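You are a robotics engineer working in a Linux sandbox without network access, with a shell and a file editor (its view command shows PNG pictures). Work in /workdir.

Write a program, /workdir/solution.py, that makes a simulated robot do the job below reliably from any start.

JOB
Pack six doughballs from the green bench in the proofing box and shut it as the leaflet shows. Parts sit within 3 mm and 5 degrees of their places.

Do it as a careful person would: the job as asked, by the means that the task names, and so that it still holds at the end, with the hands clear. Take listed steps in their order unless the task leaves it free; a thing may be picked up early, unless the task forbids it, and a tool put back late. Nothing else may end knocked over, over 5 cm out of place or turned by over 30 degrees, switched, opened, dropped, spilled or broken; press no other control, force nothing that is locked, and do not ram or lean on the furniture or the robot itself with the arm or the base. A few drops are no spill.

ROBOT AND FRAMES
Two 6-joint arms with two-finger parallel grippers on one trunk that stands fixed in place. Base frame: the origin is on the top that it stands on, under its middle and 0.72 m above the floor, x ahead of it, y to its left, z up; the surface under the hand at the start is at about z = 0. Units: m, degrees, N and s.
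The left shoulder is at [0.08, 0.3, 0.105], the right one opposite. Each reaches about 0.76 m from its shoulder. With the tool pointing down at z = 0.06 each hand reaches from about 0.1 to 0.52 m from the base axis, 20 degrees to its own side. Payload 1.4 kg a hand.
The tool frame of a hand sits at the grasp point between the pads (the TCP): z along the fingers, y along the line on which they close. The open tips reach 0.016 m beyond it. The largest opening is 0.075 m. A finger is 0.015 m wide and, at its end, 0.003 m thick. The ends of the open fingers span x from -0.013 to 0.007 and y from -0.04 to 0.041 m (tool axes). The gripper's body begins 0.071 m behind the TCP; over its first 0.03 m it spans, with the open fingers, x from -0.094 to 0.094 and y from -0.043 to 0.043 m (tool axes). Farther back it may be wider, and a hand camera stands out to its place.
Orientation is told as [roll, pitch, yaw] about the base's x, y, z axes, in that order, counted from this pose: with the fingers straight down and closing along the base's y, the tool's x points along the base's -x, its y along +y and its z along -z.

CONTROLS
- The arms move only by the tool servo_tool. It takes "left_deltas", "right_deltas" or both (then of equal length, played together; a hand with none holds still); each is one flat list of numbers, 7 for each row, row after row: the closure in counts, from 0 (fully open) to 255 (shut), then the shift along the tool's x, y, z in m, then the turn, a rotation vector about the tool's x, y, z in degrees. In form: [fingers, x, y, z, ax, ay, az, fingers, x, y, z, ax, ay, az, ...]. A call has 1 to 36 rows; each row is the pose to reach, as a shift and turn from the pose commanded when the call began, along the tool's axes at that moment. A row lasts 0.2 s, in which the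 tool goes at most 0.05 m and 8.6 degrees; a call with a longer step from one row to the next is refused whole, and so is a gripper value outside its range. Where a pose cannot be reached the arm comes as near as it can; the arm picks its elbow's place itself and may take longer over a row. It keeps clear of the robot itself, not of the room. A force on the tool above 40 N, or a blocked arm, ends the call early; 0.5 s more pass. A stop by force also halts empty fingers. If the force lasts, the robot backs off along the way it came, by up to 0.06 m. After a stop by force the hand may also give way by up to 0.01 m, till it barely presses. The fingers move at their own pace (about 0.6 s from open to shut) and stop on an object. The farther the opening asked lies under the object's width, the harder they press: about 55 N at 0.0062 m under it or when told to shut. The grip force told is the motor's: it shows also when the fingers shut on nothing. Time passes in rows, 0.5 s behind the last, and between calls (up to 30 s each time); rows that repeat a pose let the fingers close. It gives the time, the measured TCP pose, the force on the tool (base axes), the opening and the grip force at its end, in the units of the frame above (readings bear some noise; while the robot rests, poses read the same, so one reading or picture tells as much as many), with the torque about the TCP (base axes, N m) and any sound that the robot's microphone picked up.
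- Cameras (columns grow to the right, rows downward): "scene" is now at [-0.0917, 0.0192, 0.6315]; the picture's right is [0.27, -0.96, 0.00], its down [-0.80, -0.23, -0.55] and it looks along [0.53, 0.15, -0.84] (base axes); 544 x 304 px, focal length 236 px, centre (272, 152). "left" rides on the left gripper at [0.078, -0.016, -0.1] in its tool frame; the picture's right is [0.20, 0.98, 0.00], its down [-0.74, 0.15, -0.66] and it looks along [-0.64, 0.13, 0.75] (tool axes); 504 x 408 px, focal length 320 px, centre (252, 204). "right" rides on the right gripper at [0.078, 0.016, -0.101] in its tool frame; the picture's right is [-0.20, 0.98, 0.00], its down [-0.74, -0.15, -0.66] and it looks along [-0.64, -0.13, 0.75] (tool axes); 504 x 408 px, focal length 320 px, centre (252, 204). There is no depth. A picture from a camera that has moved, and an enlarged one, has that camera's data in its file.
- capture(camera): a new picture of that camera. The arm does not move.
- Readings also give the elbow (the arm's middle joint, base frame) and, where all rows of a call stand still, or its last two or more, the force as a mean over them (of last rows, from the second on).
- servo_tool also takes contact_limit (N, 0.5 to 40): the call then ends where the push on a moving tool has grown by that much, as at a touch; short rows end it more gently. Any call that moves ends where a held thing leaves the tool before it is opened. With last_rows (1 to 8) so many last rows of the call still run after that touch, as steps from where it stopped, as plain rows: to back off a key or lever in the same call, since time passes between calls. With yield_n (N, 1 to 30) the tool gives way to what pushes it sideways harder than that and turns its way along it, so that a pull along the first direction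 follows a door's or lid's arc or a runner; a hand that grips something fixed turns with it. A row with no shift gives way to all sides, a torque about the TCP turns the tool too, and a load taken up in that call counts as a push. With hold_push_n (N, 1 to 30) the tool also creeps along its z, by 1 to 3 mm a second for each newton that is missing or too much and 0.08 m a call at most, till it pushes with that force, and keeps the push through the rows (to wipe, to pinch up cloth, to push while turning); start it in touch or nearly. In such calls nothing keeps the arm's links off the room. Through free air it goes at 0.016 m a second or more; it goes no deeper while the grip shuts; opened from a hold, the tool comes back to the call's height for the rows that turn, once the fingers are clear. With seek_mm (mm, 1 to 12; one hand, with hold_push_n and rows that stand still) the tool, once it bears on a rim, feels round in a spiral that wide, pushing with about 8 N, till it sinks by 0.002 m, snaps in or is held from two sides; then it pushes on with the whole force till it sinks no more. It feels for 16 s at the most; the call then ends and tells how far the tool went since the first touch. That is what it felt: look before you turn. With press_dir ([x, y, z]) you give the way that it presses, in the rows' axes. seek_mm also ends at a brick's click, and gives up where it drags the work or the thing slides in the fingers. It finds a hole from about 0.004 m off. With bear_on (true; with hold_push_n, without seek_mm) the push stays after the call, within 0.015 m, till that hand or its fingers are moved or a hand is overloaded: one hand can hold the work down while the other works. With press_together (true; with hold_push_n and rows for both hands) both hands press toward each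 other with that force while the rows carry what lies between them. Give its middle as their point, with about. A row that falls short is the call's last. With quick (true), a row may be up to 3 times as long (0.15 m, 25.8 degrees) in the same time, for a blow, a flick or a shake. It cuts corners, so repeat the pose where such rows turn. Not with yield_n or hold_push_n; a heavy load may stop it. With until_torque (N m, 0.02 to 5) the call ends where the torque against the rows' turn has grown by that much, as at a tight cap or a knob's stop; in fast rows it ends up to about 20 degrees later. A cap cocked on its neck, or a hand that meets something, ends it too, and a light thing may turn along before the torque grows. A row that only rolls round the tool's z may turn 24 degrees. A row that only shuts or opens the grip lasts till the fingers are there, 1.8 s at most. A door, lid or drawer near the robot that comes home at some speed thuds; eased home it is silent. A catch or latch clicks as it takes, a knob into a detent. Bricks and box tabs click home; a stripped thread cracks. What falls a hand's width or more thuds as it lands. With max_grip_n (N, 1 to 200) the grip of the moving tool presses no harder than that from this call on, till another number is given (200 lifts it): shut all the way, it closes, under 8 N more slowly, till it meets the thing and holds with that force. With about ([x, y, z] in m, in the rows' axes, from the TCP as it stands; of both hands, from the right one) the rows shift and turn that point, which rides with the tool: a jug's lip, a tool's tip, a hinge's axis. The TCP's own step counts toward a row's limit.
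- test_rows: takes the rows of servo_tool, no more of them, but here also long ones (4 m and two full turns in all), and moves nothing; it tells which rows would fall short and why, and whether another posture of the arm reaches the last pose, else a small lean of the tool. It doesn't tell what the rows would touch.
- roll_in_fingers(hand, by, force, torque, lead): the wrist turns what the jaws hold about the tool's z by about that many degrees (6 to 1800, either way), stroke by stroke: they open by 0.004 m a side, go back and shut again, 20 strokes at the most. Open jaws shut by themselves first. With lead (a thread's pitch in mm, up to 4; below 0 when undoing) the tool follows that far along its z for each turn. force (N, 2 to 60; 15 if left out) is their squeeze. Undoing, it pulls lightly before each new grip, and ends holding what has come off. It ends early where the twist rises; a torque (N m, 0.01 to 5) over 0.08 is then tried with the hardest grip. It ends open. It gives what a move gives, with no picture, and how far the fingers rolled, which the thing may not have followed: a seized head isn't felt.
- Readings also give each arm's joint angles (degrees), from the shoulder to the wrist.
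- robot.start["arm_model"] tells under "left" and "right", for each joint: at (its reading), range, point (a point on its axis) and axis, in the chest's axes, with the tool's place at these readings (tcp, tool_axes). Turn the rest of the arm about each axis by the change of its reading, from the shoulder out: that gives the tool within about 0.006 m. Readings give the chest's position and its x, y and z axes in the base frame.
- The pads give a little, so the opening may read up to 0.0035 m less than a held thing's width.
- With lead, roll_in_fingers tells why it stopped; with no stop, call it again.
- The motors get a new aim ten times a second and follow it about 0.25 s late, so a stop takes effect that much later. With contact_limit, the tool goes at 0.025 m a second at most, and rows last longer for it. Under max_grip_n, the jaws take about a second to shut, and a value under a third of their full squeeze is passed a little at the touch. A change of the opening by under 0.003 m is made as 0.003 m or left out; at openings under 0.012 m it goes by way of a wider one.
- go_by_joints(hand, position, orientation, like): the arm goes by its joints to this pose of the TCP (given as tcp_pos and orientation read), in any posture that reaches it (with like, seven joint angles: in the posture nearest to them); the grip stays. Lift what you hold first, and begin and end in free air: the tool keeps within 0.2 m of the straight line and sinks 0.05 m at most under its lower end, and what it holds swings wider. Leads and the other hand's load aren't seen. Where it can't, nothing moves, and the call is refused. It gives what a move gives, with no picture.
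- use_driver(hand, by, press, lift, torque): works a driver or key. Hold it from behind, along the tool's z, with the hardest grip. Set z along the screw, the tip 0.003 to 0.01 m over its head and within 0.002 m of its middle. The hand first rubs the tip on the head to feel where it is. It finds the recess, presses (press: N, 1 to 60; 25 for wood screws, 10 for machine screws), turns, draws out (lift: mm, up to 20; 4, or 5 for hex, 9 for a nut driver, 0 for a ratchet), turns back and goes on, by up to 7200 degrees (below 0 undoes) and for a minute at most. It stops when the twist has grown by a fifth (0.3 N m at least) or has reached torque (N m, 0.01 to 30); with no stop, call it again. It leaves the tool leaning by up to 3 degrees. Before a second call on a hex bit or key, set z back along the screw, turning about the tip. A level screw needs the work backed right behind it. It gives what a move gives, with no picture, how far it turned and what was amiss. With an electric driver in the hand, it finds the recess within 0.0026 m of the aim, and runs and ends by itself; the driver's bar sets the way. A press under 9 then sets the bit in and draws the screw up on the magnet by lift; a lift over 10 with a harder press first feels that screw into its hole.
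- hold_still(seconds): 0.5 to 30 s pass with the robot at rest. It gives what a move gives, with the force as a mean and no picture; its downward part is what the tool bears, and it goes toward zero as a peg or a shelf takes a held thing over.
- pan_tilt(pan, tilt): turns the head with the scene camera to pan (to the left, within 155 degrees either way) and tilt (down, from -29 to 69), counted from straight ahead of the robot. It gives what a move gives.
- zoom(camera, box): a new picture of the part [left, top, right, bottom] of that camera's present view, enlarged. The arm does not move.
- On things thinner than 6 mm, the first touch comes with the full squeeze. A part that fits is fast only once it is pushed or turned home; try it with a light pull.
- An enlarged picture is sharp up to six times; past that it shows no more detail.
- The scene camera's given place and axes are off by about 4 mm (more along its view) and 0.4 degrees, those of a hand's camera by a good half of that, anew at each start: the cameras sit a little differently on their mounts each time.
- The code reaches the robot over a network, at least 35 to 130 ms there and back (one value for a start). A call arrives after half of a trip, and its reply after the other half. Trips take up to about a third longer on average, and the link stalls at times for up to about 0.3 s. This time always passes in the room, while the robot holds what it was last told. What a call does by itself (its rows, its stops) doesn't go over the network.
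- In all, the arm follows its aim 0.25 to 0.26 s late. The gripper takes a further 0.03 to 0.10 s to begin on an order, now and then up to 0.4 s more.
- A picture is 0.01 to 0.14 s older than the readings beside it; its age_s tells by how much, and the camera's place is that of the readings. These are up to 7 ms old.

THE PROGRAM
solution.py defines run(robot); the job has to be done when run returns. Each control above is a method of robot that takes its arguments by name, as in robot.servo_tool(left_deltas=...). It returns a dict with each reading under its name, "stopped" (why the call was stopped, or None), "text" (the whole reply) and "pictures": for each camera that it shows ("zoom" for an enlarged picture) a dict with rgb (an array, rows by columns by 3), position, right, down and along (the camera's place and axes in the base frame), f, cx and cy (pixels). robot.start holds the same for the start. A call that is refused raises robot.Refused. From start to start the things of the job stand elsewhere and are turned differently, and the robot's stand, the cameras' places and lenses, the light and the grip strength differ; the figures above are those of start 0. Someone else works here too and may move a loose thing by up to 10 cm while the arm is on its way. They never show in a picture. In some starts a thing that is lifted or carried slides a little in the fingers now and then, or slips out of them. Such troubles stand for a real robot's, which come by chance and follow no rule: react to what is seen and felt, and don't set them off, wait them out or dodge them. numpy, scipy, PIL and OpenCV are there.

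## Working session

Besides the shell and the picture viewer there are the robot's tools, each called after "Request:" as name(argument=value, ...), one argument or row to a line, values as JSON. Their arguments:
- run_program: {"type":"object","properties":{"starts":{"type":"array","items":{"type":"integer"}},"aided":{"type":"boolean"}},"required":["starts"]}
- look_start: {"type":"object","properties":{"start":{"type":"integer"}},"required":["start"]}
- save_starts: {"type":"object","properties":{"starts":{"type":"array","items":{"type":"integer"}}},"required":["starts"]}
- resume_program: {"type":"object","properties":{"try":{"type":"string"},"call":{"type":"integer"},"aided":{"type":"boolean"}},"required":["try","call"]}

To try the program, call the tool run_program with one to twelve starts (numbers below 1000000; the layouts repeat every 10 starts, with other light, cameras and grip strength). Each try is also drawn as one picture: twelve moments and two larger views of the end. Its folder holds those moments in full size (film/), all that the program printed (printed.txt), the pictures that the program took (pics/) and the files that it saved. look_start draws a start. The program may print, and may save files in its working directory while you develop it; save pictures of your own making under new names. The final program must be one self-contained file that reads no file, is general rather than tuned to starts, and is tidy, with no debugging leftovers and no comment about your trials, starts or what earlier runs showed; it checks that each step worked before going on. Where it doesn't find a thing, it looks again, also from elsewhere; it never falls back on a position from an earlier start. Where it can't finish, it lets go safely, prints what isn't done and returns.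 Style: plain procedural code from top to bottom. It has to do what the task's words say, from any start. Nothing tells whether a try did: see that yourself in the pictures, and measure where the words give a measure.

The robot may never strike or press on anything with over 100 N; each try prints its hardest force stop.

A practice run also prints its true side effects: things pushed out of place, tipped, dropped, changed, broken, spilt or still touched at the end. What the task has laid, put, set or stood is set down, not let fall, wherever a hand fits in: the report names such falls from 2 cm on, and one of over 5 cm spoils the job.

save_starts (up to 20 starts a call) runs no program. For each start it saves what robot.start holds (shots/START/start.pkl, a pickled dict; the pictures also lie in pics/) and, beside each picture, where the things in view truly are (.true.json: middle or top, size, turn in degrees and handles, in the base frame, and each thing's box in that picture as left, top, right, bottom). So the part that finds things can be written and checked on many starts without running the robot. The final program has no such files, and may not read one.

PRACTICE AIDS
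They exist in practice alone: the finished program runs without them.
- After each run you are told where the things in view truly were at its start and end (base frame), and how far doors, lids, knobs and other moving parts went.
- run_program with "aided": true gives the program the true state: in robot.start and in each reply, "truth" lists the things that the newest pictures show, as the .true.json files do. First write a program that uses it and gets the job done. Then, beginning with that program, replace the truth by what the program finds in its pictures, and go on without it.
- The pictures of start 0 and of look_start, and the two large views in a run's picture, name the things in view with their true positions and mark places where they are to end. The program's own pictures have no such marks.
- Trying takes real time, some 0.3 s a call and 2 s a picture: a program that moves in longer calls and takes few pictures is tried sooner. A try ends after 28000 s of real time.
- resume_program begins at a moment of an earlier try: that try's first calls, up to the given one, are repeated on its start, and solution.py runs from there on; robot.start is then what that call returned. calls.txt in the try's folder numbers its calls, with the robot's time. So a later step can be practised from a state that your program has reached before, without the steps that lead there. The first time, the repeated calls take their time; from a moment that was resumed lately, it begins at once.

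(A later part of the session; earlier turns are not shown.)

```bash
cd /workdir && wc -l src/*.py && cat dev/build.sh && cat src/a_core.py
```

```text
  435 src/a_core.py
  541 src/b_see.py
  101 src/b_zhold.py
  199 src/c_dough.py
  105 src/d_lid.py
  240 src/e_plugs.py
   45 src/z_run.py
 1666 total
#!/bin/bash
# usage: build.sh [dev]
cd /workdir
python3 - "$@" <<'P'
import sys,glob
s='\n\n\n'.join(open(f).read().strip('\n') for f in sorted(glob.glob('src/*.py')))+'\n'
if len(sys.argv)>1:
    for extra in sys.argv[2:]: s+=open(extra).read()
    s+='\nTRACED="find search take_plug push plug_at recover release fit_one_plug lid_plan see_held_lid move_lid gap_between count_packed note_balls pick_ball place_ball ball_grasp ball_place rest let_go search_balls see_ball_in_hand find_lid search_lid lid_grasp lid_rest take_hold restore_box set_lid_down lid_error find_plugs search_plugs make_room slide_box pick_plug plug_plan aim_plug press_plug plug_error see_plug_in_hand see_lid_in_hand".split()\n'+open('dev/dbg.py').read()
open('solution.py','w').write(s)
compile(s,'solution.py','exec')
P
"""Pack six doughballs into the proofing box, then fit its lid, two pegs and the vent bung.

Poses are 4 x 4 matrices in the base frame. One Kalman filter holds the errors of the cameras and
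of the arms' readings, and the poses of box and lid. It is fed by fitting the edges of known
shapes to the pictures.
"""
import cv2
import numpy as np
from scipy.spatial.transform import Rotation

# Sizes of the parts (m). The x of box and lid runs through their tabs, the y along the long side.
HALF_X, HALF_Y, RIM, WALL, FLOOR = 0.115, 0.15, 0.09, 0.003, 0.004
TAB_X, TAB_Y, HOLE_X = 0.149, 0.03, 0.133
LID_THICK, LIP, HANDLE = 0.004, 0.009, np.array([0.04, 0.009, 0.025])
VENT, VENT_RADIUS = np.array([0.0, -0.085, 0.004]), 0.009
BALLS, BALL_Z = 6, 0.028
BALL, SQUEEZED = np.array([0.042, 0.0325, 0.030]), np.array([0.044, 0.029, 0.031])  # half axes
PLACES = np.array([(x, y) for x in (0.048, -0.052) for y in (-0.08, 0, 0.08)])  # on the box's floor
BLOCK_TOP = 0.026
# Head radius, head height, shank radius, shank length. The origin lies under the head.
PLUGS = {"peg": (0.0115, 0.018, 0.005, 0.017), "bung": (0.014, 0.014, 0.0087, 0.009)}

# The gripper: its widest opening, one that means it is empty, and a finger's outline.
OPEN, SHUT = 0.075, 0.006
CRUISE = 0.145  # the height at which a hand passes over the box
DOUGH_OPENING, DOUGH_FORCE = 0.051, 4.5  # dough creeps, so the opening is limited too
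FINGER = np.array([[0.0059, 0.0212, -0.0444], [0.006, 0.0072, -0.0112], [0.0059, 0.0025, 0.0159],
                   [0.005, 0.0, 0.016], [-0.0061, 0.0, 0.0151], [-0.0295, 0.0005, -0.0111]])
HANDS = ("left", "right")
PAN, TILT = 12, 55  # the head looks at the middle of the bench
JOINTS = [0, 1, 3, 4, 5, 6]
WEIGHTS = np.array([1, 1, 1, 0.2, 0.2, 0.2])  # weighs a turn against a shift

# Colour mixes that are high inside a thing and low beside it.
BLUE, BLUISH, WHITE = (0, 0, 1), (-0.5, -1, 1.5), (0.4, 0.2, 0.4)
NOT_RED, NOT_GREEN, CREAM, REDDISH = (-1, 0, 0), (0, -1, 0), (3.2, -2.5, -0.5), (1, -0.5, -0.5)

# Where each unknown sits in the filter's state. Camera errors and poses take six numbers; an arm
# takes six joint offsets, a shift and the sag of three joints.
SLOT = {"scene": slice(0, 6), "left": slice(6, 12), "right": slice(12, 18), "box": slice(18, 24),
        "lid": slice(24, 30), "left arm": slice(30, 42), "right arm": slice(42, 54)}
ARM_DOUBT = np.diag(np.r_[np.radians([1, 1.5, 2, 2.5, 2, 2]), [0.004] * 3, np.radians([1, 2, 2])] ** 2)

S = {}  # the robot, its latest readings and all that has been found out so far


class Trouble(Exception):
    """A step did not go as planned."""


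# ---------------------------------------------------------------- geometry

def frame(position=(0, 0, 0), turn=(0, 0, 0)):
    """A pose from a position and a rotation vector in radians."""
    pose = np.eye(4)
    pose[:3, :3] = cv2.Rodrigues(np.array(turn, float))[0]
    pose[:3, 3] = position
    return pose


def turn_of(pose):
    return Rotation.from_matrix(pose[:3, :3]).as_rotvec()


def level(position, yaw):
    return frame(position, (0, 0, np.radians(yaw)))


def yaw_of(pose):
    return np.degrees(np.arctan2(pose[1, 0], pose[0, 0]))


def tilt_of(pose):
    return np.degrees(np.arccos(np.clip(pose[2, 2], -1, 1)))


def inverse(pose):
    return np.linalg.inv(pose)


def carry(pose, points):
    return np.asarray(points, float) @ pose[:3, :3].T + pose[:3, 3]


def shifted(pose, shift):
    return frame(shift) @ pose


def raised(pose, height):
    return shifted(pose, (0, 0, height))


def nudged(pose, step):
    """The pose after a shift and a turn about its own origin, both in base axes."""
    moved = frame(turn=step[3:]) @ pose
    moved[:3, 3] = pose[:3, 3] + step[:3]
    return moved


def step_between(start, end):
    return np.r_[end[:3, 3] - start[:3, 3], turn_of(end @ inverse(start))]


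def distance(start, end):
    return np.linalg.norm(end[:3, 3] - start[:3, 3])


def hand_pose(position, yaw=0.0, lean=0.0, roll=0.0):
    """Fingers down, leaning ahead by lean and to the left by roll, then turned by yaw."""
    pose = frame(position)
    pose[:3, :3] = Rotation.from_euler("xyz", [roll, -lean, yaw], degrees=True).as_matrix()
    return pose @ np.diag([-1.0, 1.0, -1.0, 1.0])


def spread(shift, degrees):
    """Covariance of a pose from its standard deviations along and about x, y and z."""
    return np.diag(np.r_[np.ones(3) * shift, np.radians(np.ones(3) * degrees)] ** 2)


# ---------------------------------------------------------------- the arms

def load_arm(start, hand):
    model, chest = start["arm_model"][hand], np.array(start["chest position"])
    axes = np.array(model["axis"])[JOINTS]
    tool = frame(np.array(model["tcp"]) + chest)
    tool[:3, :3] = Rotation.from_matrix(np.array(model["tool_axes"]).T).as_matrix()
    limits = np.array(model["range"])[JOINTS] + [3, -3]
    limits[2, 0] = 35  # short of the stretched elbow
    S[hand] = dict(home=np.array(model["at"])[JOINTS], limits=limits, tool=tool, opening=OPEN,
                   points=np.array(model["point"])[JOINTS] + chest,
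                   axes=axes / np.linalg.norm(axes, axis=1)[:, None])
    arm = S[hand]
    arm["home levers"] = levers(tool, arm["points"], arm["axes"])
    arm["home swing"] = np.cross(arm["axes"], tool[:3, 3] - arm["points"]).T


def chain(hand, angles):
    """The tool's pose at these joint angles, and a point and the direction of each axis."""
    arm, pose, points, axes = S[hand], np.eye(4), [], []
    for point, axis, angle in zip(arm["points"], arm["axes"], np.radians(angles - arm["home"])):
        points.append(pose[:3, :3] @ point + pose[:3, 3])
        axes.append(pose[:3, :3] @ axis)
        joint = frame(turn=axis * angle)
        joint[:3, 3] = point - joint[:3, :3] @ point
        pose = pose @ joint
    return pose @ arm["tool"], np.array(points), np.array(axes)


def levers(tool, points, axes):
    """The lever of the hand's weight about shoulder, elbow and wrist."""
    arms = tool[:3, 3] - 0.17 * tool[:3, 2] - points[1:4]
    return axes[1:4, 1] * arms[:, 0] - axes[1:4, 0] * arms[:, 1]


def true_chain(hand, angles, state=None):
    """Like chain, but with the joint offsets and the sag that the readings don't show."""
    arm = S[hand]
    errors = (S["state"] if state is None else state)[SLOT[hand + " arm"]]
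    offsets = errors[:6].copy()
    offsets[1:4] += errors[9:] * (levers(*chain(hand, angles)) - arm["home levers"])
    tool, points, axes = chain(hand, angles + np.degrees(offsets))
    shift = errors[6:9] - arm["home swing"] @ errors[:6]
    return shifted(tool, shift), points + shift, axes


def solve(hand, pose, guess=None, model=true_chain, limited=True):
    """Joint angles that bring the tool to this pose, or None where it is out of reach."""
    arm = S[hand]
    if guess is None:
        ahead = pose[:3, 3] - 0.1 * pose[:3, 2] - arm["points"][0]
        bearing = np.degrees(np.arctan2(ahead[1], ahead[0]))
        guess = np.array([bearing * arm["axes"][0, 2], 15, 90, 60, 90, 0])
    angles = np.array(guess, float)
    for _ in range(20):
        tool, points, axes = model(hand, angles)
        miss = step_between(tool, pose) * WEIGHTS
        if np.linalg.norm(miss) < 2e-5:
            inside = (angles >= arm["limits"][:, 0]) & (angles <= arm["limits"][:, 1])
            return angles if inside.all() or not limited else None
        slope = np.vstack([np.cross(axes, tool[:3, 3] - points).T, axes.T]) * WEIGHTS[:, None]
        step = np.degrees(slope.T @ np.linalg.solve(slope @ slope.T + 1e-5 * np.eye(6), miss))
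        angles += step * min(1.0, 30 / np.abs(step).max())
    return None


def within_reach(hand, pose, most=45):
    """The pose, with the fingers leaning away from the shoulder as little as the arm needs."""
    ahead = pose[:3, 3] - S[hand]["points"][0]
    axis = np.array([ahead[1], -ahead[0], 0]) / np.hypot(ahead[0], ahead[1])
    for lean in range(0, most + 1, 5):
        leaning = nudged(pose, np.r_[0, 0, 0, axis * np.radians(lean)])
        if solve(hand, leaning) is not None:
            return leaning
    return None


def take_readings(reply):
    S["reply"] = reply
    for hand in HANDS:
        roll, pitch, yaw = reply[hand + "_orientation"]
        read = hand_pose(reply[hand + "_tcp_pos"], yaw, -pitch, roll)
        rounded = np.array(reply[hand + "_joint angles"])[JOINTS]
        exact = solve(hand, read, rounded, chain, limited=False)
        S[hand].update(angles=rounded if exact is None else exact,
                       width=reply[hand + "_grip_width"])
    return reply


def tool_of(hand):
    return true_chain(hand, S[hand]["angles"])[0]


# ---------------------------------------------------------------- moving

def as_rows(hand, steps):
    closure = round(255 * (1 - S[hand]["opening"] / OPEN))
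    return {hand + "_deltas": [float(x) for step in steps
                               for x in (closure, *step[:3, 3], *np.degrees(turn_of(step)))]}


def servo(hand, steps, **options):
    """Play these poses, told from the tool's present one, with the opening last asked for."""
    try:
        return take_readings(S["robot"].servo_tool(**as_rows(hand, steps), **options))
    except S["robot"].Refused as refusal:
        raise Trouble("a move was refused: %s" % refusal)


def can_come_down(hand, pose):
    """Ask the robot whether the hand can come down to this pose without meeting its body."""
    here = chain(hand, S[hand]["angles"])[0]
    read = chain(hand, solve(hand, pose))[0]
    steps = [inverse(here) @ raised(read, rise) for rise in (0.08, 0.03, -0.005)]
    text = S["robot"].test_rows(**as_rows(hand, steps))["text"]
    return "row 2" not in text and "row 3" not in text


def follow(hand, path, speed):
    """Run along a path of joint angles, easing in and out."""
    if path is None:
        raise Trouble("a place is out of the %s hand's reach" % hand)
    path = np.array(path)
    poses = [chain(hand, angles)[0] for angles in path]
    steps = [step_between(a, b) for a, b in zip(poses, poses[1:])]
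    rows = np.cumsum([0] + [max(np.linalg.norm(step[:3]) / (0.2 * speed), 1e-6,
                                np.degrees(np.linalg.norm(step[3:])) / 6.5) for step in steps])
    count = int(np.ceil(1.25 * rows[-1]))
    phase = np.arange(1, count + 1) / count
    marks = rows[-1] * (phase - 0.25 * np.sin(2 * np.pi * phase) / (2 * np.pi))
    poses = [chain(hand, np.array([np.interp(mark, rows, joint) for joint in path.T]))[0]
             for mark in marks]
    origin = chain(hand, path[0])[0]
    for _ in range(8):
        steps = [inverse(origin) @ pose for pose in poses[:36]]
        steps = steps[:next((i for i, step in enumerate(steps)
                             if np.linalg.norm(turn_of(step)) > 2.0), len(steps))]
        stopped = servo(hand, steps)["stopped"]
        if not stopped:
            origin, poses = poses[len(steps) - 1], poses[len(steps):]
            if not poses:
                return
        elif "left the tool" in stopped and S[hand]["width"] > SHUT:
            # Soft things set this off too. Whether it is true is seen after the move.
            origin = chain(hand, S[hand]["angles"])[0]
            poses = poses[np.argmin([np.linalg.norm(step_between(origin, pose) * WEIGHTS)
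                                     for pose in poses[:len(steps)]]):]
        else:
            break
    raise Trouble("the %s hand was stopped: %s" % (hand, stopped))


def straight_path(hand, angles, goal):
    """Joint angles along the straight line from these angles to the goal, or None."""
    start = true_chain(hand, angles)[0]
    step = step_between(start, goal)
    count = int(max(np.linalg.norm(step[:3]) / 0.015, np.linalg.norm(step[3:]) / 0.1)) + 1
    path = []
    for i in range(1, count + 1):
        angles = solve(hand, nudged(start, step * i / count), angles, limited=False)
        if angles is None:
            return None
        path.append(angles)
    slack = np.abs(np.clip(path, *S[hand]["limits"].T) - path).max(0)
    return path if (slack <= [2, 2, 10, 2, 2, 2]).all() else None


def path_through(hand, goals, swing=None):
    """Joint angles through the goals, or None. The legs are straight, but for the one to swing."""
    path = [S[hand]["angles"]]
    for i, goal in enumerate(goals):
        if goal is None:
            return None
        if i == swing:
            end = solve(hand, goal)
            leg = None if end is None else list(np.linspace(path[-1], end, 16)[1:])
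        else:
            leg = straight_path(hand, path[-1], goal)
        if leg is None:
            return None
        path += leg
    return path


def go(hand, *goals, speed=0.2):
    follow(hand, path_through(hand, goals), speed)


def settle(hand, goal, tolerance=0.0008, speed=0.06, tries=4):
    """Go to the goal and make up for what the soft joints leave over."""
    for _ in range(tries):
        go(hand, goal, speed=speed)
        if distance(tool_of(hand), goal) < tolerance:
            return
    if distance(tool_of(hand), goal) > tolerance + 0.005:
        raise Trouble("the %s hand does not get to where it should" % hand)


def bearing_of(hand, pose):
    x, y, _ = pose[:3, 3] - S[hand]["points"][0]
    return np.degrees(np.arctan2(y, x))


def drawn_in(hand, pose, radius=0.26):
    """The pose, brought to within this radius of the shoulder."""
    ahead = (pose[:3, 3] - S[hand]["points"][0]) * (1, 1, 0)
    return shifted(pose, ahead * min(0, radius / np.linalg.norm(ahead) - 1))


def route(hand, goal, height=CRUISE, direct=False):
    """The way up to this height, over to the goal and down to it. Wide swings are made drawn in."""
    here = tool_of(hand)
    start, end = (raised(pose, max(0, height - pose[2, 3])) for pose in (here, goal))
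    before, after = [start] * int(here[2, 3] < height - 0.01), [end]
    if abs(bearing_of(hand, start) - bearing_of(hand, end)) > 30 and not direct:
        before, after = before + [drawn_in(hand, start)], [drawn_in(hand, end), end]
    goals = [within_reach(hand, pose) for pose in before + after + [goal]]
    return path_through(hand, goals, len(before))


def can_reach(hand, pose, height=CRUISE):
    return solve(hand, pose) is not None and route(hand, pose, height) is not None


def travel(hand, goal, height=CRUISE, speed=0.2, direct=False):
    follow(hand, route(hand, goal, height, direct), speed)


def grip(hand, opening, force=200):
    """Open or shut the fingers where they are and tell how wide they then stand."""
    S[hand]["opening"] = float(np.clip(opening, 0, OPEN))
    servo(hand, [np.eye(4)] * 3, max_grip_n=force)
    return S[hand]["width"]


# ---------------------------------------------------------------- keeping clear

def gripper_parts(width):
    """Corner points of the gripper's convex parts, in the tool's frame."""
    parts = []
    for side in (-1, 1):
        tiers = [[(x, side * (width / 2 + y), z) for x in (near, far) for y in (0, thick)]
                 for near, far, thick, z in ((0.006, -0.006, 0.003, 0.016),
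                                             (0.006, -0.03, 0.0072, -0.011),
                                             (0.008, -0.06, 0.023, -0.046),
                                             (0.012, -0.085, 0.026, -0.066))]
        parts += [np.array(a + b) for a, b in zip(tiers, tiers[1:])]
    reach = max(0.045, width / 2 + 0.03)
    parts.append(np.array([(x, y, z) for x in (0.012, -0.094) for y in (-reach, reach)
                           for z in (-0.064, -0.09)]))
    return parts


def camera_block(hand):
    middle = np.array([0.081, -0.016 if hand == "left" else 0.016, -0.104])
    ways = np.array([(x, y, z) for x in (-1, 0, 1) for y in (-1, 0, 1) for z in (-1, 0, 1)
                     if (x, y, z) != (0, 0, 0)], float)
    return middle + 0.021 * ways / np.linalg.norm(ways, axis=1)[:, None]


def gripper_points(hand, width):
    """Points all over the gripper and its camera, in the tool's frame."""
    shares = np.linspace(0, 1, 7)[:, None, None, None]
    points = [(shares * part[:, None] + (1 - shares) * part[None]).reshape(-1, 3)
              for part in gripper_parts(width)]
    return np.unique(np.vstack(points + [camera_block(hand)]).round(4), axis=0)


def block(pose, low, high):
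    """A cuboid to keep clear of."""
    low, high = np.array(low, float), np.array(high, float)
    return "block", pose @ frame((low + high) / 2), (high - low) / 2


def box_solids():
    box, solids = pose_of("box"), []
    for s in (-1, 1):
        solids += [
            block(box @ frame((s * (HALF_X - WALL / 2), 0, 0)), (-0.002, -HALF_Y, 0),
                  (0.002, HALF_Y, RIM)),
            block(box @ frame((0, s * (HALF_Y - WALL / 2), 0)), (-HALF_X, -0.002, 0),
                  (HALF_X, 0.002, RIM)),
            block(box @ frame((s * HOLE_X, 0, RIM)), (-0.017, -TAB_Y, -0.016), (0.017, TAB_Y, 0))]
    return solids


def robot_solids():
    """The arms' feet and the mast of the head."""
    feet = [block(frame(S[hand]["points"][0] * [1, 1, 0]), (-0.055, -0.055, 0),
                  (0.055, 0.055, 0.15)) for hand in HANDS]
    return feet + [block(np.eye(4), (-0.045, -0.045, 0), (0.045, 0.045, 0.6))]


def ball_solids(balls, size):
    return [("ball", ball, size) for ball in balls]


def clearance(points, solids):
    """The least distance from these points to the solids."""
    least = 1.0
    for kind, pose, half in solids:
        local = np.abs(carry(inverse(pose), points))
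        if kind == "ball":
            size = np.linalg.norm(local / half, axis=1) + 1e-9
            gaps = (size - 1) * size / (np.linalg.norm(local / half ** 2, axis=1) + 1e-9)
        else:
            beyond = local - half
            gaps = np.linalg.norm(np.maximum(beyond, 0), axis=1) + np.minimum(beyond.max(1), 0)
        least = min(least, gaps.min())
    return least


def cheapest(options):
    """Of (cost, pose) pairs, the cheapest pose that the left hand can get to, or None."""
    poses = [pose for _, pose in sorted(options, key=lambda pair: pair[0])[:250]]
    return next((pose for pose in poses if can_reach("left", pose)), None)
```

```bash
cd /workdir && cat src/b_see.py
```

```text
# ---------------------------------------------------------------- pictures

def start_filter():
    S["state"], S["doubt"] = np.zeros(54), np.zeros((54, 54))
    S["doubt"][SLOT["scene"], SLOT["scene"]] = spread([0.003, 0.003, 0.005], 0.4)
    for hand in HANDS:
        S["state"][SLOT[hand + " arm"]][9:] = np.radians([1, 4, 5])
        S["doubt"][SLOT[hand], SLOT[hand]] = spread(0.0022, 0.25)
        S["doubt"][SLOT[hand + " arm"], SLOT[hand + " arm"]] = ARM_DOUBT


def pose_of(thing, state=None):
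    numbers = (S["state"] if state is None else state)[SLOT[thing]]
    return frame(numbers[:3], numbers[3:])


def suppose(thing, pose, doubt):
    """Forget where the box or the lid was and take it to be about here."""
    slot = SLOT[thing]
    S["state"][slot] = np.r_[pose[:3, 3], turn_of(pose)]
    S["doubt"][slot, :] = S["doubt"][:, slot] = 0
    S["doubt"][slot, slot] = doubt


def suppose_slid(thing, move):
    """Take the box or the lid to have made about this move, staying level and at its height."""
    before, after = pose_of(thing), move @ pose_of(thing)
    suppose(thing, level((*after[:2, 3], before[2, 3]), yaw_of(after)),
            spread([0.01, 0.01, 0.0002], [0.03, 0.03, 3]))


def hues(rgb):
    """Red and blue against green, as logarithms, and the green itself."""
    rgb = rgb + 4
    return np.log(rgb[..., 0] / rgb[..., 1]), np.log(rgb[..., 2] / rgb[..., 1]), rgb[..., 1]


def colour_gains(shot):
    """What takes the camera's colour cast out. It is told from the bench, smooth and green."""
    soft = cv2.blur(shot["rgb"], (5, 5))
    rough = cv2.blur(np.abs(shot["rgb"] - soft)[..., 1], (9, 9)) / (soft[..., 1] + 4)
    pixels = project(shot, np.mgrid[0:0.66:0.004, -0.4:0.5:0.004, 0:1].T[0])
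    red, blue, light = hues(sample(soft, pixels))
    green = -(red + blue) * (light > 55) * (sample(rough, pixels) < 0.02)
    bench = green > np.percentile(green[light > 55], 98) - 0.08
    return np.exp(-np.float32([np.median(red[bench]) + 0.255, 0, np.median(blue[bench]) + 0.125]))


def as_shot(camera, picture):
    """A picture in true colours, with the posture of the arms at its time."""
    told = frame(picture["position"])
    axes = np.array([picture["right"], picture["down"], picture["along"]]).T
    told[:3, :3] = Rotation.from_matrix(axes).as_matrix()
    if camera in HANDS:
        told = inverse(chain(camera, S[camera]["angles"])[0]) @ told
    shot = dict(camera=camera, told=told, f=picture["f"], centre=(picture["cx"], picture["cy"]),
                rgb=cv2.GaussianBlur(np.asarray(picture["rgb"], np.float32), (0, 0), 0.7),
                arms={hand: (S[hand]["angles"], S[hand]["width"]) for hand in HANDS})
    if "gains " + camera not in S:
        S["gains " + camera] = colour_gains(shot)
    shot["rgb"] *= S["gains " + camera]
    S["last " + camera] = shot
    return shot


def camera_pose(shot, state=None):
    camera = shot["camera"]
    pose = shot["told"] @ pose_of(camera, state)
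    return true_chain(camera, shot["arms"][camera][0], state)[0] @ pose if camera in HANDS else pose


def project(shot, points, camera=None):
    local = carry(inverse(camera_pose(shot) if camera is None else camera), points)
    return shot["f"] * local[..., :2] / np.maximum(local[..., 2:], 0.005) + shot["centre"]


def sample(image, pixels, outside=0.0):
    pixels = np.clip(pixels, -9, 9999).astype(np.float32) - 0.5
    return cv2.remap(image, pixels[..., 0], pixels[..., 1], cv2.INTER_LINEAR,
                     borderMode=cv2.BORDER_CONSTANT, borderValue=outside)


def look(camera, at=None, margin=0.02):
    """Take a picture; with points to look at, an enlarged one that just holds them."""
    if at is not None:
        whole = dict(S["whole " + camera], arms={hand: (S[hand]["angles"], 0) for hand in HANDS})
        size = np.array(whole["rgb"].shape[1::-1])
        pixels = np.clip(project(whole, at), 0, size)
        pad = whole["f"] * margin / np.linalg.norm(np.mean(at, 0) - camera_pose(whole)[:3, 3])
        half = size / 2 * np.clip(((np.ptp(pixels, axis=0) + 2 * pad) / size).max(), 1 / 6, 1)
        middle = np.clip((pixels.min(0) + pixels.max(0)) / 2, half, size - half)
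        box = [int(round(x)) for x in (*(middle - half), *(middle + half))]
        if half[0] < 0.45 * size[0]:
            return as_shot(camera, S["robot"].zoom(camera=camera, box=box)["pictures"]["zoom"])
    shot = as_shot(camera, S["robot"].capture(camera=camera)["pictures"][camera])
    S["whole " + camera] = shot
    return shot


def free_view(shot, hidden=(), margin=0.003):
    """1 where the picture shows the bench and what is on it; 0 on the arms and the hidden hulls."""
    mask, camera = np.ones(shot["rgb"].shape[:2], np.uint8), camera_pose(shot)
    hulls = [(hull, margin) for hull in hidden]
    for hand, (angles, width) in shot["arms"].items():
        if shot["camera"] in ("scene", hand):
            tool, points, _ = true_chain(hand, angles)
            pad = 0.0007 if shot["camera"] == hand else 0.012
            hulls += [(carry(tool, part), pad) for part in gripper_parts(width)]
        if shot["camera"] == "scene":
            hulls += [(points[i:i + 2], 0.05) for i in range(3)]
            hulls.append((np.vstack([points[3], carry(tool, [(-0.044, 0, -0.09)])]), 0.048))
            stalk = np.vstack([camera_block(hand), (-0.02, 0, -0.13)])
            hulls.append((carry(tool, stalk), 0.006))
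    for points, pad in hulls:
        depth = np.maximum(carry(inverse(camera), points)[:, 2], 0.03).mean()
        outline = np.clip(project(shot, points, camera) - 0.5, -3000, 3000).round().astype(np.int32)
        outline = cv2.convexHull(outline)
        cv2.fillConvexPoly(mask, outline, 0)
        cv2.polylines(mask, [outline], True, 0, int(2 * pad * shot["f"] / depth) + 2)
    return mask.astype(np.float32)


def colours(shot):
    """Masks of the colours that matter. Dough is told from flour by degrees."""
    red, blue, light = hues(shot["rgb"])
    return dict(
        blue=(blue - red > 0.19) & (blue > 0.07),
        white=(np.abs(red) < 0.08) & (np.abs(blue) < 0.09) & (light > 130),
        dough=np.clip((red + 0.04) / 0.06, 0, 1) * (red < 0.2) * (light > 100)
        * (blue < -0.035) * (blue > -0.36),
        peg=(red - blue > 0.68) & (blue < -0.3) & (light > 55),
        bung=(red > 0.52) & (blue > -0.25) & (shot["rgb"][..., 0] > 80))


def plan_view(shot, mask, height, free, cell, tipped=np.eye(4)):
    """A mask laid on a plane: 1 where it is set, -1 where not, 0 where it can't be seen."""
    grid = np.stack(np.meshgrid(np.arange(-0.05, 0.7, cell), np.arange(-0.6, 0.85, cell), [height],
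                                indexing="ij"), -1)[:, :, 0]
    pixels = project(shot, carry(tipped, grid))
    return sample((2 * mask.astype(np.float32) - 1) * free, pixels), grid


def peaks(score, least, radius, most):
    """Cells of the highest scores that lie at least radius cells apart."""
    score, found = score.copy(), []
    while len(found) < most and score.max() > least:
        row, column = np.unravel_index(score.argmax(), score.shape)
        found.append((row, column))
        cv2.circle(score, (int(column), int(row)), int(radius), -9.0, -1)
    return found


def spots(shot, colour, height, radius, free, least=0.4):
    """Places at this height where a patch of the colour, about this wide, shows."""
    view, grid = plan_view(shot, colours(shot)[colour], height, free, radius / 5)
    rings = np.hypot(*np.mgrid[-10:11, -10:11])
    disc, around = (rings <= 4.5).astype(np.float32), (rings >= 8) & (rings <= 10)
    score = cv2.filter2D(view, -1, disc / disc.sum())
    score = np.where(score > least, score - 0.5 * cv2.filter2D(
        view, -1, np.float32(around / around.sum())), -1).astype(np.float32)
    return [grid[cell] for cell in peaks(score, 0.5, 9, 14)]


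def rectangles(view, grid, cell):
    """Likely level poses of a shape the size of the box in a plan view."""
    reach = int(0.215 / cell)
    x, y = np.mgrid[-reach:reach + 1, -reach:reach + 1] * cell
    yaws, scores = np.arange(-88, 90, 4), []
    for yaw in np.radians(yaws):
        beyond = np.maximum(np.abs(x * np.cos(yaw) + y * np.sin(yaw)) - HALF_X,
                            np.abs(y * np.cos(yaw) - x * np.sin(yaw)) - HALF_Y)
        inside, border = beyond < 0, (beyond > 0) & (beyond < 0.025)
        edge = inside & (beyond > -0.025)
        kernel = inside / inside.sum() + edge / edge.sum() - border / border.sum()
        scores.append(cv2.filter2D(view, -1, np.float32(kernel), borderType=cv2.BORDER_CONSTANT))
    scores = np.array(scores)
    return [level(grid[at], yaws[scores[:, at[0], at[1]].argmax()])
            for at in peaks(scores.max(0), 0.9, 0.05 / cell, 3)]


# ---------------------------------------------------------------- shapes as edges
# An edge point is 12 numbers: its place, the way along the edge, the way out, and a colour mix.

def line(start, end, out, mix, gap=0.004):
    start, end = np.array(start, float), np.array(end, float)
    length = np.linalg.norm(end - start)
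    shares = np.linspace(0.1, 0.9, 6) if length < 6 * gap else \
        np.linspace(0.003 / length, 1 - 0.003 / length, int(length / gap))
    rest = np.r_[(end - start) / length, out, mix]
    return np.hstack([start + shares[:, None] * (end - start), np.tile(rest, (len(shares), 1))])


def circle(radius, height, count=32):
    angles = np.arange(count) * 2 * np.pi / count
    return np.stack([radius * np.cos(angles), radius * np.sin(angles), np.full(count, height)], 1)


def hole(middle, radius, eye, mix, whole=False):
    """A hole's rim; unless whole, only its near half, behind which it is dark."""
    ways = circle(1, 0)
    edges = np.hstack([middle + radius * ways, np.cross((0, 0, 1), ways), -ways,
                       np.tile(mix, (len(ways), 1))])
    return edges if whole else edges[ways @ (eye - middle) > 0]


def seen_from(eye, points):
    """The points on the picture plane of a camera at the eye that looks at the origin."""
    along = -eye / np.linalg.norm(eye)
    across = np.linalg.svd(along[None])[2][1:]
    return np.float32(1000 * (points - eye) @ across.T / ((points - eye) @ along)[:, None])


def silhouette(points, eye, mix, count, beside=None):
    """The outline of a convex body, without what overlaps the convex body beside it."""
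    flat = seen_from(eye, points)
    order = cv2.convexHull(flat, returnPoints=False).ravel()
    order = np.r_[order, order[0]]
    run = np.r_[0, np.cumsum(np.linalg.norm(np.diff(flat[order], axis=0), axis=1))]
    marks = (np.arange(count) + 0.5) * run[-1] / count
    places = np.stack([np.interp(marks, run, axis) for axis in points[order].T], 1)
    ways = np.diff(points[order], axis=0)[np.searchsorted(run, marks) - 1]
    edges = np.hstack([places, ways / np.linalg.norm(ways, axis=1)[:, None],
                       places - points.mean(0), np.tile(mix, (count, 1))])
    if beside is None:
        return edges
    other = cv2.convexHull(seen_from(eye, beside))
    return edges[[cv2.pointPolygonTest(other, (float(u), float(v)), True) < -3
                  for u, v in seen_from(eye, places)]]


def top_outline(height, mix):
    """The outline that box and lid share: a rectangle with two tabs."""
    edges = []
    for s in (-1, 1):
        edges += [line((-HALF_X, s * HALF_Y, height), (HALF_X, s * HALF_Y, height), (0, s, 0), mix),
                  line((s * TAB_X, -TAB_Y, height), (s * TAB_X, TAB_Y, height), (s, 0, 0), mix,
                       0.002)]
        for k in (-1, 1):
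            corner = (s * HALF_X, k * TAB_Y, height)
            edges += [line(corner, (s * HALF_X, k * HALF_Y, height), (s, 0, 0), mix),
                      line(corner, (s * TAB_X, k * TAB_Y, height), (0, k, 0), mix, 0.002)]
    return edges


def rounded(half_x, half_y, radius, heights):
    """Points on a cuboid with round upright edges."""
    ring = circle(radius, 0, 16) + 1e-9
    ring += np.sign(ring) * (half_x - radius, half_y - radius, 0)
    return np.vstack([ring + (0, 0, height) for height in heights])


def box_edges(eye):
    edges, x, y = top_outline(RIM, BLUE), HALF_X - WALL, HALF_Y - WALL
    for s in (-1, 1):
        edges += [line((-x, s * y, RIM), (x, s * y, RIM), (0, -s, 0), BLUE),
                  line((s * x, -y, RIM), (s * x, y, RIM), (-s, 0, 0), BLUE),
                  hole(np.array([s * HOLE_X, 0, RIM]), 0.0052, eye, BLUE, whole=True)]
    walls = silhouette(rounded(HALF_X, HALF_Y, 0.003, (0.0015, RIM)), eye, BLUISH, 300)
    return np.vstack(edges + [walls[walls[:, 2] < RIM - 0.003]])


def lid_edges(eye):
    x, y, z = HANDLE
    handle = np.vstack([rounded(x, y, 0.002, (0, z - 0.002)), rounded(x - 0.002, y - 0.002, 0, [z])])
    handle = silhouette(handle, eye, NOT_RED, 60)
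    edges = top_outline(0, WHITE) + [handle[handle[:, 2] > 0.002], hole(VENT, VENT_RADIUS, eye, WHITE)]
    return np.vstack(edges + [hole(np.array([s * HOLE_X, 0, 0]), 0.006, eye, WHITE) for s in (-1, 1)])


def ball_points():
    return SQUEEZED * np.vstack([circle(np.cos(a), np.sin(a), 16) for a in np.linspace(-1.5, 1.5, 13)])


def ball_shape(size):
    """The outline of an ellipsoid, which is that of the unit sphere, stretched."""
    def ball_edges(eye):
        scaled = eye / size
        span = scaled @ scaled
        across = np.linalg.svd(scaled[None])[2][1:]
        ways = circle(1, 0, 60)[:, :2]
        places = size * (scaled / span + np.sqrt(1 - 1 / span) * ways @ across)
        return np.hstack([places, 30 * size * ((ways[:, ::-1] * (-1, 1)) @ across), places,
                          np.tile(CREAM, (len(ways), 1))])
    return ball_edges


def plug_bodies(kind):
    radius, height, shank, length = PLUGS[kind]
    return (np.vstack([circle(radius, 0), circle(radius, height - 0.0015),
                       circle(radius - 0.0015, height)]),
            np.vstack([circle(shank, 0), circle(shank, 0.0015 - length),
                       circle(shank - 0.001, -length)]))


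def plug_edges(kind, with_shank):
    """The edges of a peg or the bung, as a function of the eye."""
    head, shank = plug_bodies(kind)

    def edges(eye):
        if not with_shank:
            return silhouette(head, eye, REDDISH, 70)
        return np.vstack([silhouette(head, eye, REDDISH, 70, shank),
                          silhouette(shank, eye, REDDISH, 60, head)])
    return edges


def finger_edges(width):
    edges = []
    for s in (-1, 1):
        corners = FINGER * (1, s, 1) + (0, s * width / 2, 0)
        outs = [(0, s, 0), (0, s, 0), (0, 0, 1), (0, -s, 0), (0, -s, 0)]
        edges += [line(a, b, out, NOT_GREEN, 0.0025)
                  for a, b, out in zip(corners, corners[1:], outs)]
    return np.vstack(edges)


# ---------------------------------------------------------------- fitting shapes to pictures

def find_edges(shot, camera, pose, edges, free, reach):
    """For each edge point in free view, the place nearby where the picture has its edge."""
    pixels = project(shot, carry(pose, edges[:, :3]), camera)
    along, out = (project(shot, carry(pose, edges[:, :3] + 1e-4 * edges[:, i:i + 3]), camera) - pixels
                  for i in (3, 6))
    along /= np.linalg.norm(along, axis=1)[:, None] + 1e-12
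    normal = along[:, ::-1] * (1, -1)
    normal *= np.sign((normal * out).sum(1))[:, None]
    offsets = np.arange(-reach - 2, reach + 2.1, 0.5)
    lines = pixels[:, None] + offsets[:, None] * normal[:, None]
    profile = sum(sample(shot["rgb"], lines + k * along[:, None]) for k in (-1.5, 0, 1.5)) / 3
    profile = (profile * edges[:, None, 9:]).sum(2)
    clear = sum(sample(free, lines + k * along[:, None]) for k in (-1.5, 1.5)) > 1.99
    fall = (profile[:, :-4] - profile[:, 4:]) / 2 * (clear[:, :-4] & clear[:, 4:])
    offsets, rows = offsets[2:-2], np.arange(len(edges))
    best = (fall * np.exp(-0.5 * (offsets / reach) ** 2))[:, 1:-1].argmax(1) + 1
    before, peak, after = (fall[rows, best + k] for k in (-1, 0, 1))
    between = np.clip(0.5 * (before - after) / np.minimum(before - 2 * peak + after, -1e-6), -1, 1)
    found = pixels + (offsets[best] + 0.5 * between)[:, None] * normal
    middle = clear.shape[1] // 2
    keep = clear[:, middle - 3:middle + 4].all(1)
    return edges[keep, :3], found[keep], normal[keep], np.clip((peak[keep] - 1) / 4, 0, 1)


def fit(shot, shape, guess, doubt, free, search, slack=1.0):
    """Fit a shape's edges to a picture, looking about search metres round the guess.

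    Gives the pose, its step from the guess and its covariance, how many edge points were found
    within slack pixels, and their share of those in view.
    """
    camera, step, prior = camera_pose(shot), np.zeros(6), np.linalg.inv(doubt)
    reach = np.clip(search * shot["f"] / distance(camera, guess), 3, 45)
    result = dict(pose=guess, step=step, doubt=doubt, count=0, share=0.0)
    for reach in np.geomspace(reach, 2.5 * slack, 7).repeat([2, 1, 1, 1, 1, 1, 1]):
        pose = nudged(guess, step)
        edges = shape(carry(inverse(pose), camera[:3, 3]))
        points, found, normal, weight = find_edges(shot, camera, pose, edges, free, np.ceil(reach))
        if len(points) < 10:
            return dict(result, count=0, share=0.0)
        for scale in np.maximum(reach / np.array([1, 2, 3, 4]), 0.6 * slack):
            pose = nudged(guess, step)
            world = carry(pose, points)
            local = carry(inverse(camera), world)
            miss = ((project(shot, world, camera) - found) * normal).sum(1)
            slope = np.c_[normal, -(normal * local[:, :2]).sum(1) / local[:, 2]]
            slope = (slope * shot["f"] / local[:, 2:]) @ camera[:3, :3].T
            slope = np.c_[slope, np.cross(world - pose[:3, 3], slope)]
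            trust = weight / (1 + (miss / scale) ** 2) ** 2 / (1.6 * scale) ** 2
            sureness = slope.T @ (trust[:, None] * slope) + prior
            step = step - np.linalg.solve(sureness, slope.T @ (trust * miss) + prior @ step)
        good = (np.abs(miss) < 1.2 * slack) & (weight > 0.15)
        result = dict(pose=nudged(guess, step), step=step, doubt=np.linalg.inv(sureness),
                      count=int(good.sum()), share=float(good.mean()))
    return result


def measure(shot, pose_in, shape, free, search, share=0.55, count=60):
    """Fit a shape whose pose follows from the filter's state, and let the filter learn from it."""
    state, doubt, camera = S["state"], S["doubt"].copy(), shot["camera"]
    if camera in HANDS:
        play = np.arange(54)[SLOT[camera + " arm"]][:9]
        doubt[play, play] += np.r_[np.radians([0.1] * 6), [0.0004] * 3] ** 2
    else:
        doubt[SLOT[camera], SLOT[camera]] += spread(0.0002, 0.01)
    eye, guess = camera_pose(shot), pose_in(state)
    slope = np.stack([step_between(guess, eye @ inverse(camera_pose(shot, other)) @ pose_in(other))
                      for other in state + 1e-5 * np.eye(54)], 1) / 1e-5
    expected = slope @ doubt @ slope.T + spread(0.0002, 0.08)
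    result = fit(shot, shape, guess, expected, free, search)
    surprise = result["step"] @ np.linalg.solve(expected, result["step"])
    if result["share"] < share or result["count"] < count or surprise > 45:
        return False
    gain = doubt @ slope.T @ np.linalg.inv(expected)
    S["state"] = state + gain @ result["step"]
    S["doubt"] = doubt - gain @ (expected - result["doubt"]) @ gain.T
    return True


def measure_fingers(shot):
    """Learn from the fingers in its picture how a hand camera sits on its mount."""
    hand = shot["camera"]
    angles, width = shot["arms"][hand]
    return measure(shot, lambda state: true_chain(hand, angles, state)[0],
                   lambda eye: finger_edges(width), np.ones(shot["rgb"].shape[:2], np.float32),
                   0.005, share=0.8, count=50)


def measure_thing(shot, thing, hidden=(), search=0.01, **least):
    return measure(shot, lambda state: pose_of(thing, state),
                   box_edges if thing == "box" else lid_edges, free_view(shot, hidden), search,
                   **least)


def outline_of(thing):
    return carry(pose_of(thing), rounded(TAB_X, HALF_Y, 0.03, (0, RIM if thing == "box" else 0.02)))


def lid_hulls():
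    """What the lid hides from view: its plate with the lip, and the two tabs."""
    return [carry(pose_of("lid"), rounded(x, y, 0.001, (0, -depth)))
            for x, y, depth in ((HALF_X, HALF_Y, LID_THICK + LIP), (TAB_X, TAB_Y, LID_THICK))]


def gap_between(one, other):
    """How far apart the corners of two poses of the box or lid lie."""
    corners = rounded(HALF_X, HALF_Y, 0.001, [0])
    return np.linalg.norm(carry(one, corners) - carry(other, corners), axis=1).max()


# ---------------------------------------------------------------- finding things

def box_guesses(shot, free):
    masks = colours(shot)
    free = free * (masks["dough"] < 0.5)
    top, grid = plan_view(shot, masks["blue"], RIM, free, 0.005)
    foot, _ = plan_view(shot, masks["blue"], 0, free, 0.005)
    return [(raised(pose, -RIM), spread([0.015, 0.015, 0.0002], [0.03, 0.03, 4]))
            for pose in rectangles(np.minimum(top, foot), grid, 0.005)]


def lid_guesses(shot, free):
    """Level poses on the bench and on the box first, then poses that lean on the box."""
    white = colours(shot)["white"]
    for height, rise, tilt in ((LID_THICK + LIP, 0.001, 0.3), (RIM + LIP, 0.005, 2)):
        for pose in rectangles(*plan_view(shot, white, height, free, 0.005), 0.005):
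            yield pose, spread([0.015, 0.015, rise], [tilt, tilt, 4])
    for middle in rectangles(*plan_view(shot, white, 0.065, free, 0.005), 0.005)[:1]:
        for axis in circle(np.radians(20), 0, 8):
            tipped, doubt = nudged(middle, np.r_[0, 0, 0, axis]) @ inverse(middle), spread(0.02, 10)
            for pose in rectangles(*plan_view(shot, white, 0.065, free, 0.005, tipped), 0.005)[:2]:
                yield fit(shot, lid_edges, tipped @ pose, doubt, free, 0.03)["pose"], doubt


def search(thing, shot, hidden=()):
    """Look for the box or the lid all over a picture from the head."""
    kept = S["state"].copy(), S["doubt"].copy()
    for guess in (box_guesses if thing == "box" else lid_guesses)(shot, free_view(shot, hidden)):
        suppose(thing, *guess)
        if measure_thing(shot, thing, hidden, 0.02, share=0.6 if thing == "box" else 0.7):
            return True
    S["state"], S["doubt"] = kept
    return False


def find(thing, hidden=()):
    """Make sure of the place of the box or the lid with the head's camera."""
    known = S["doubt"][SLOT[thing], SLOT[thing]].any()
    if known:
        S["doubt"][SLOT[thing], SLOT[thing]] += spread([0.0007, 0.0007, 0], [0, 0, 0.2])
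        if measure_thing(look("scene", outline_of(thing)), thing, hidden, 0.005, share=0.68):
            return
    for pan in (PAN - 30, PAN + 30, PAN):
        found = search(thing, look("scene"), hidden)
        if found or known:
            if measure_thing(look("scene", outline_of(thing)), thing, hidden, 0.007) or found:
                return
        take_readings(S["robot"].pan_tilt(pan=pan, tilt=TILT))
    look("scene")
    raise Trouble("the %s is not to be seen" % thing)


def in_box(pose):
    x, y, _ = carry(inverse(pose_of("box")), pose[:3, 3])
    return abs(x) < HALF_X and abs(y) < HALF_Y


def box_hulls(shot):
    """The walls of the box that stand between the camera and what is in it."""
    box = pose_of("box")
    eye = carry(inverse(box), camera_pose(shot)[:3, 3])
    hulls = []
    for s in (-1, 1):
        if s * eye[0] > HALF_X:
            hulls.append([(s * HALF_X, y, z) for y in (-HALF_Y, HALF_Y) for z in (0, RIM)])
        if s * eye[1] > HALF_Y:
            hulls.append([(x, s * HALF_Y, z) for x in (-HALF_X, HALF_X) for z in (0, RIM)])
    return [carry(box, hull) for hull in hulls]


def stands_out(shot, ball, size, free):
    """Whether it is cream inside a ball's outline and less red outside, most of the way round."""
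    outline = ball_shape(size)(carry(inverse(ball), camera_pose(shot)[:3, 3]))[:, :3]
    rings = project(shot, carry(ball, [0.8 * outline, 1.2 * outline]))
    red, blue, _ = hues(sample(shot["rgb"], rings)[:, (sample(free, rings) > 0.99).all(0)])
    if red.shape[1] < 18:
        return False
    warmth, step = np.percentile(red[0] - blue[0], 20), np.percentile(red[0] - red[1], 35)
    return np.median(red[0]) < 0.15 and step > 0.02 and warmth + 2 * step > 0.125


def fit_ball(shot, place, size, free):
    """The pose of the doughball that lies about here, or None."""
    slack = max(0.8, 0.0017 * shot["f"] / distance(camera_pose(shot), frame(place)))
    fits = [fit(shot, ball_shape(size), level(place, yaw), spread([0.015, 0.015, 0.004], [2, 2, 40]),
                free, 0.012, slack) for yaw in (0, 45, 90, 135)]
    for result in sorted(fits, key=lambda result: -result["count"]):
        if result["count"] > 20 and result["share"] > 0.5 and \
                distance(result["pose"], frame(place)) < 0.03 and \
                stands_out(shot, result["pose"], size, free):
            return result["pose"]
    return None


def distinct(balls):
    """The balls without those that lie where an earlier one does."""
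    kept = []
    for ball in balls:
        if ball is not None and all(distance(ball, other) > 0.048 for other in kept):
            kept.append(ball)
    return kept


def ball_spots(shot, free, packed):
    """Where the colour of dough shows, either in the box or out of it."""
    return [place for place in spots(shot, "dough", BALL_Z + 0.002 + FLOOR * packed, 0.03, free, 0.2)
            if in_box(frame(place)) == packed]


def find_balls(shot, packed=False):
    """The doughballs whose outlines a picture shows, either in the box or out of it."""
    free = free_view(shot, box_hulls(shot) if packed else ())
    return distinct(fit_ball(shot, place, SQUEEZED if packed else BALL, free)
                    for place in ball_spots(shot, free, packed))
```

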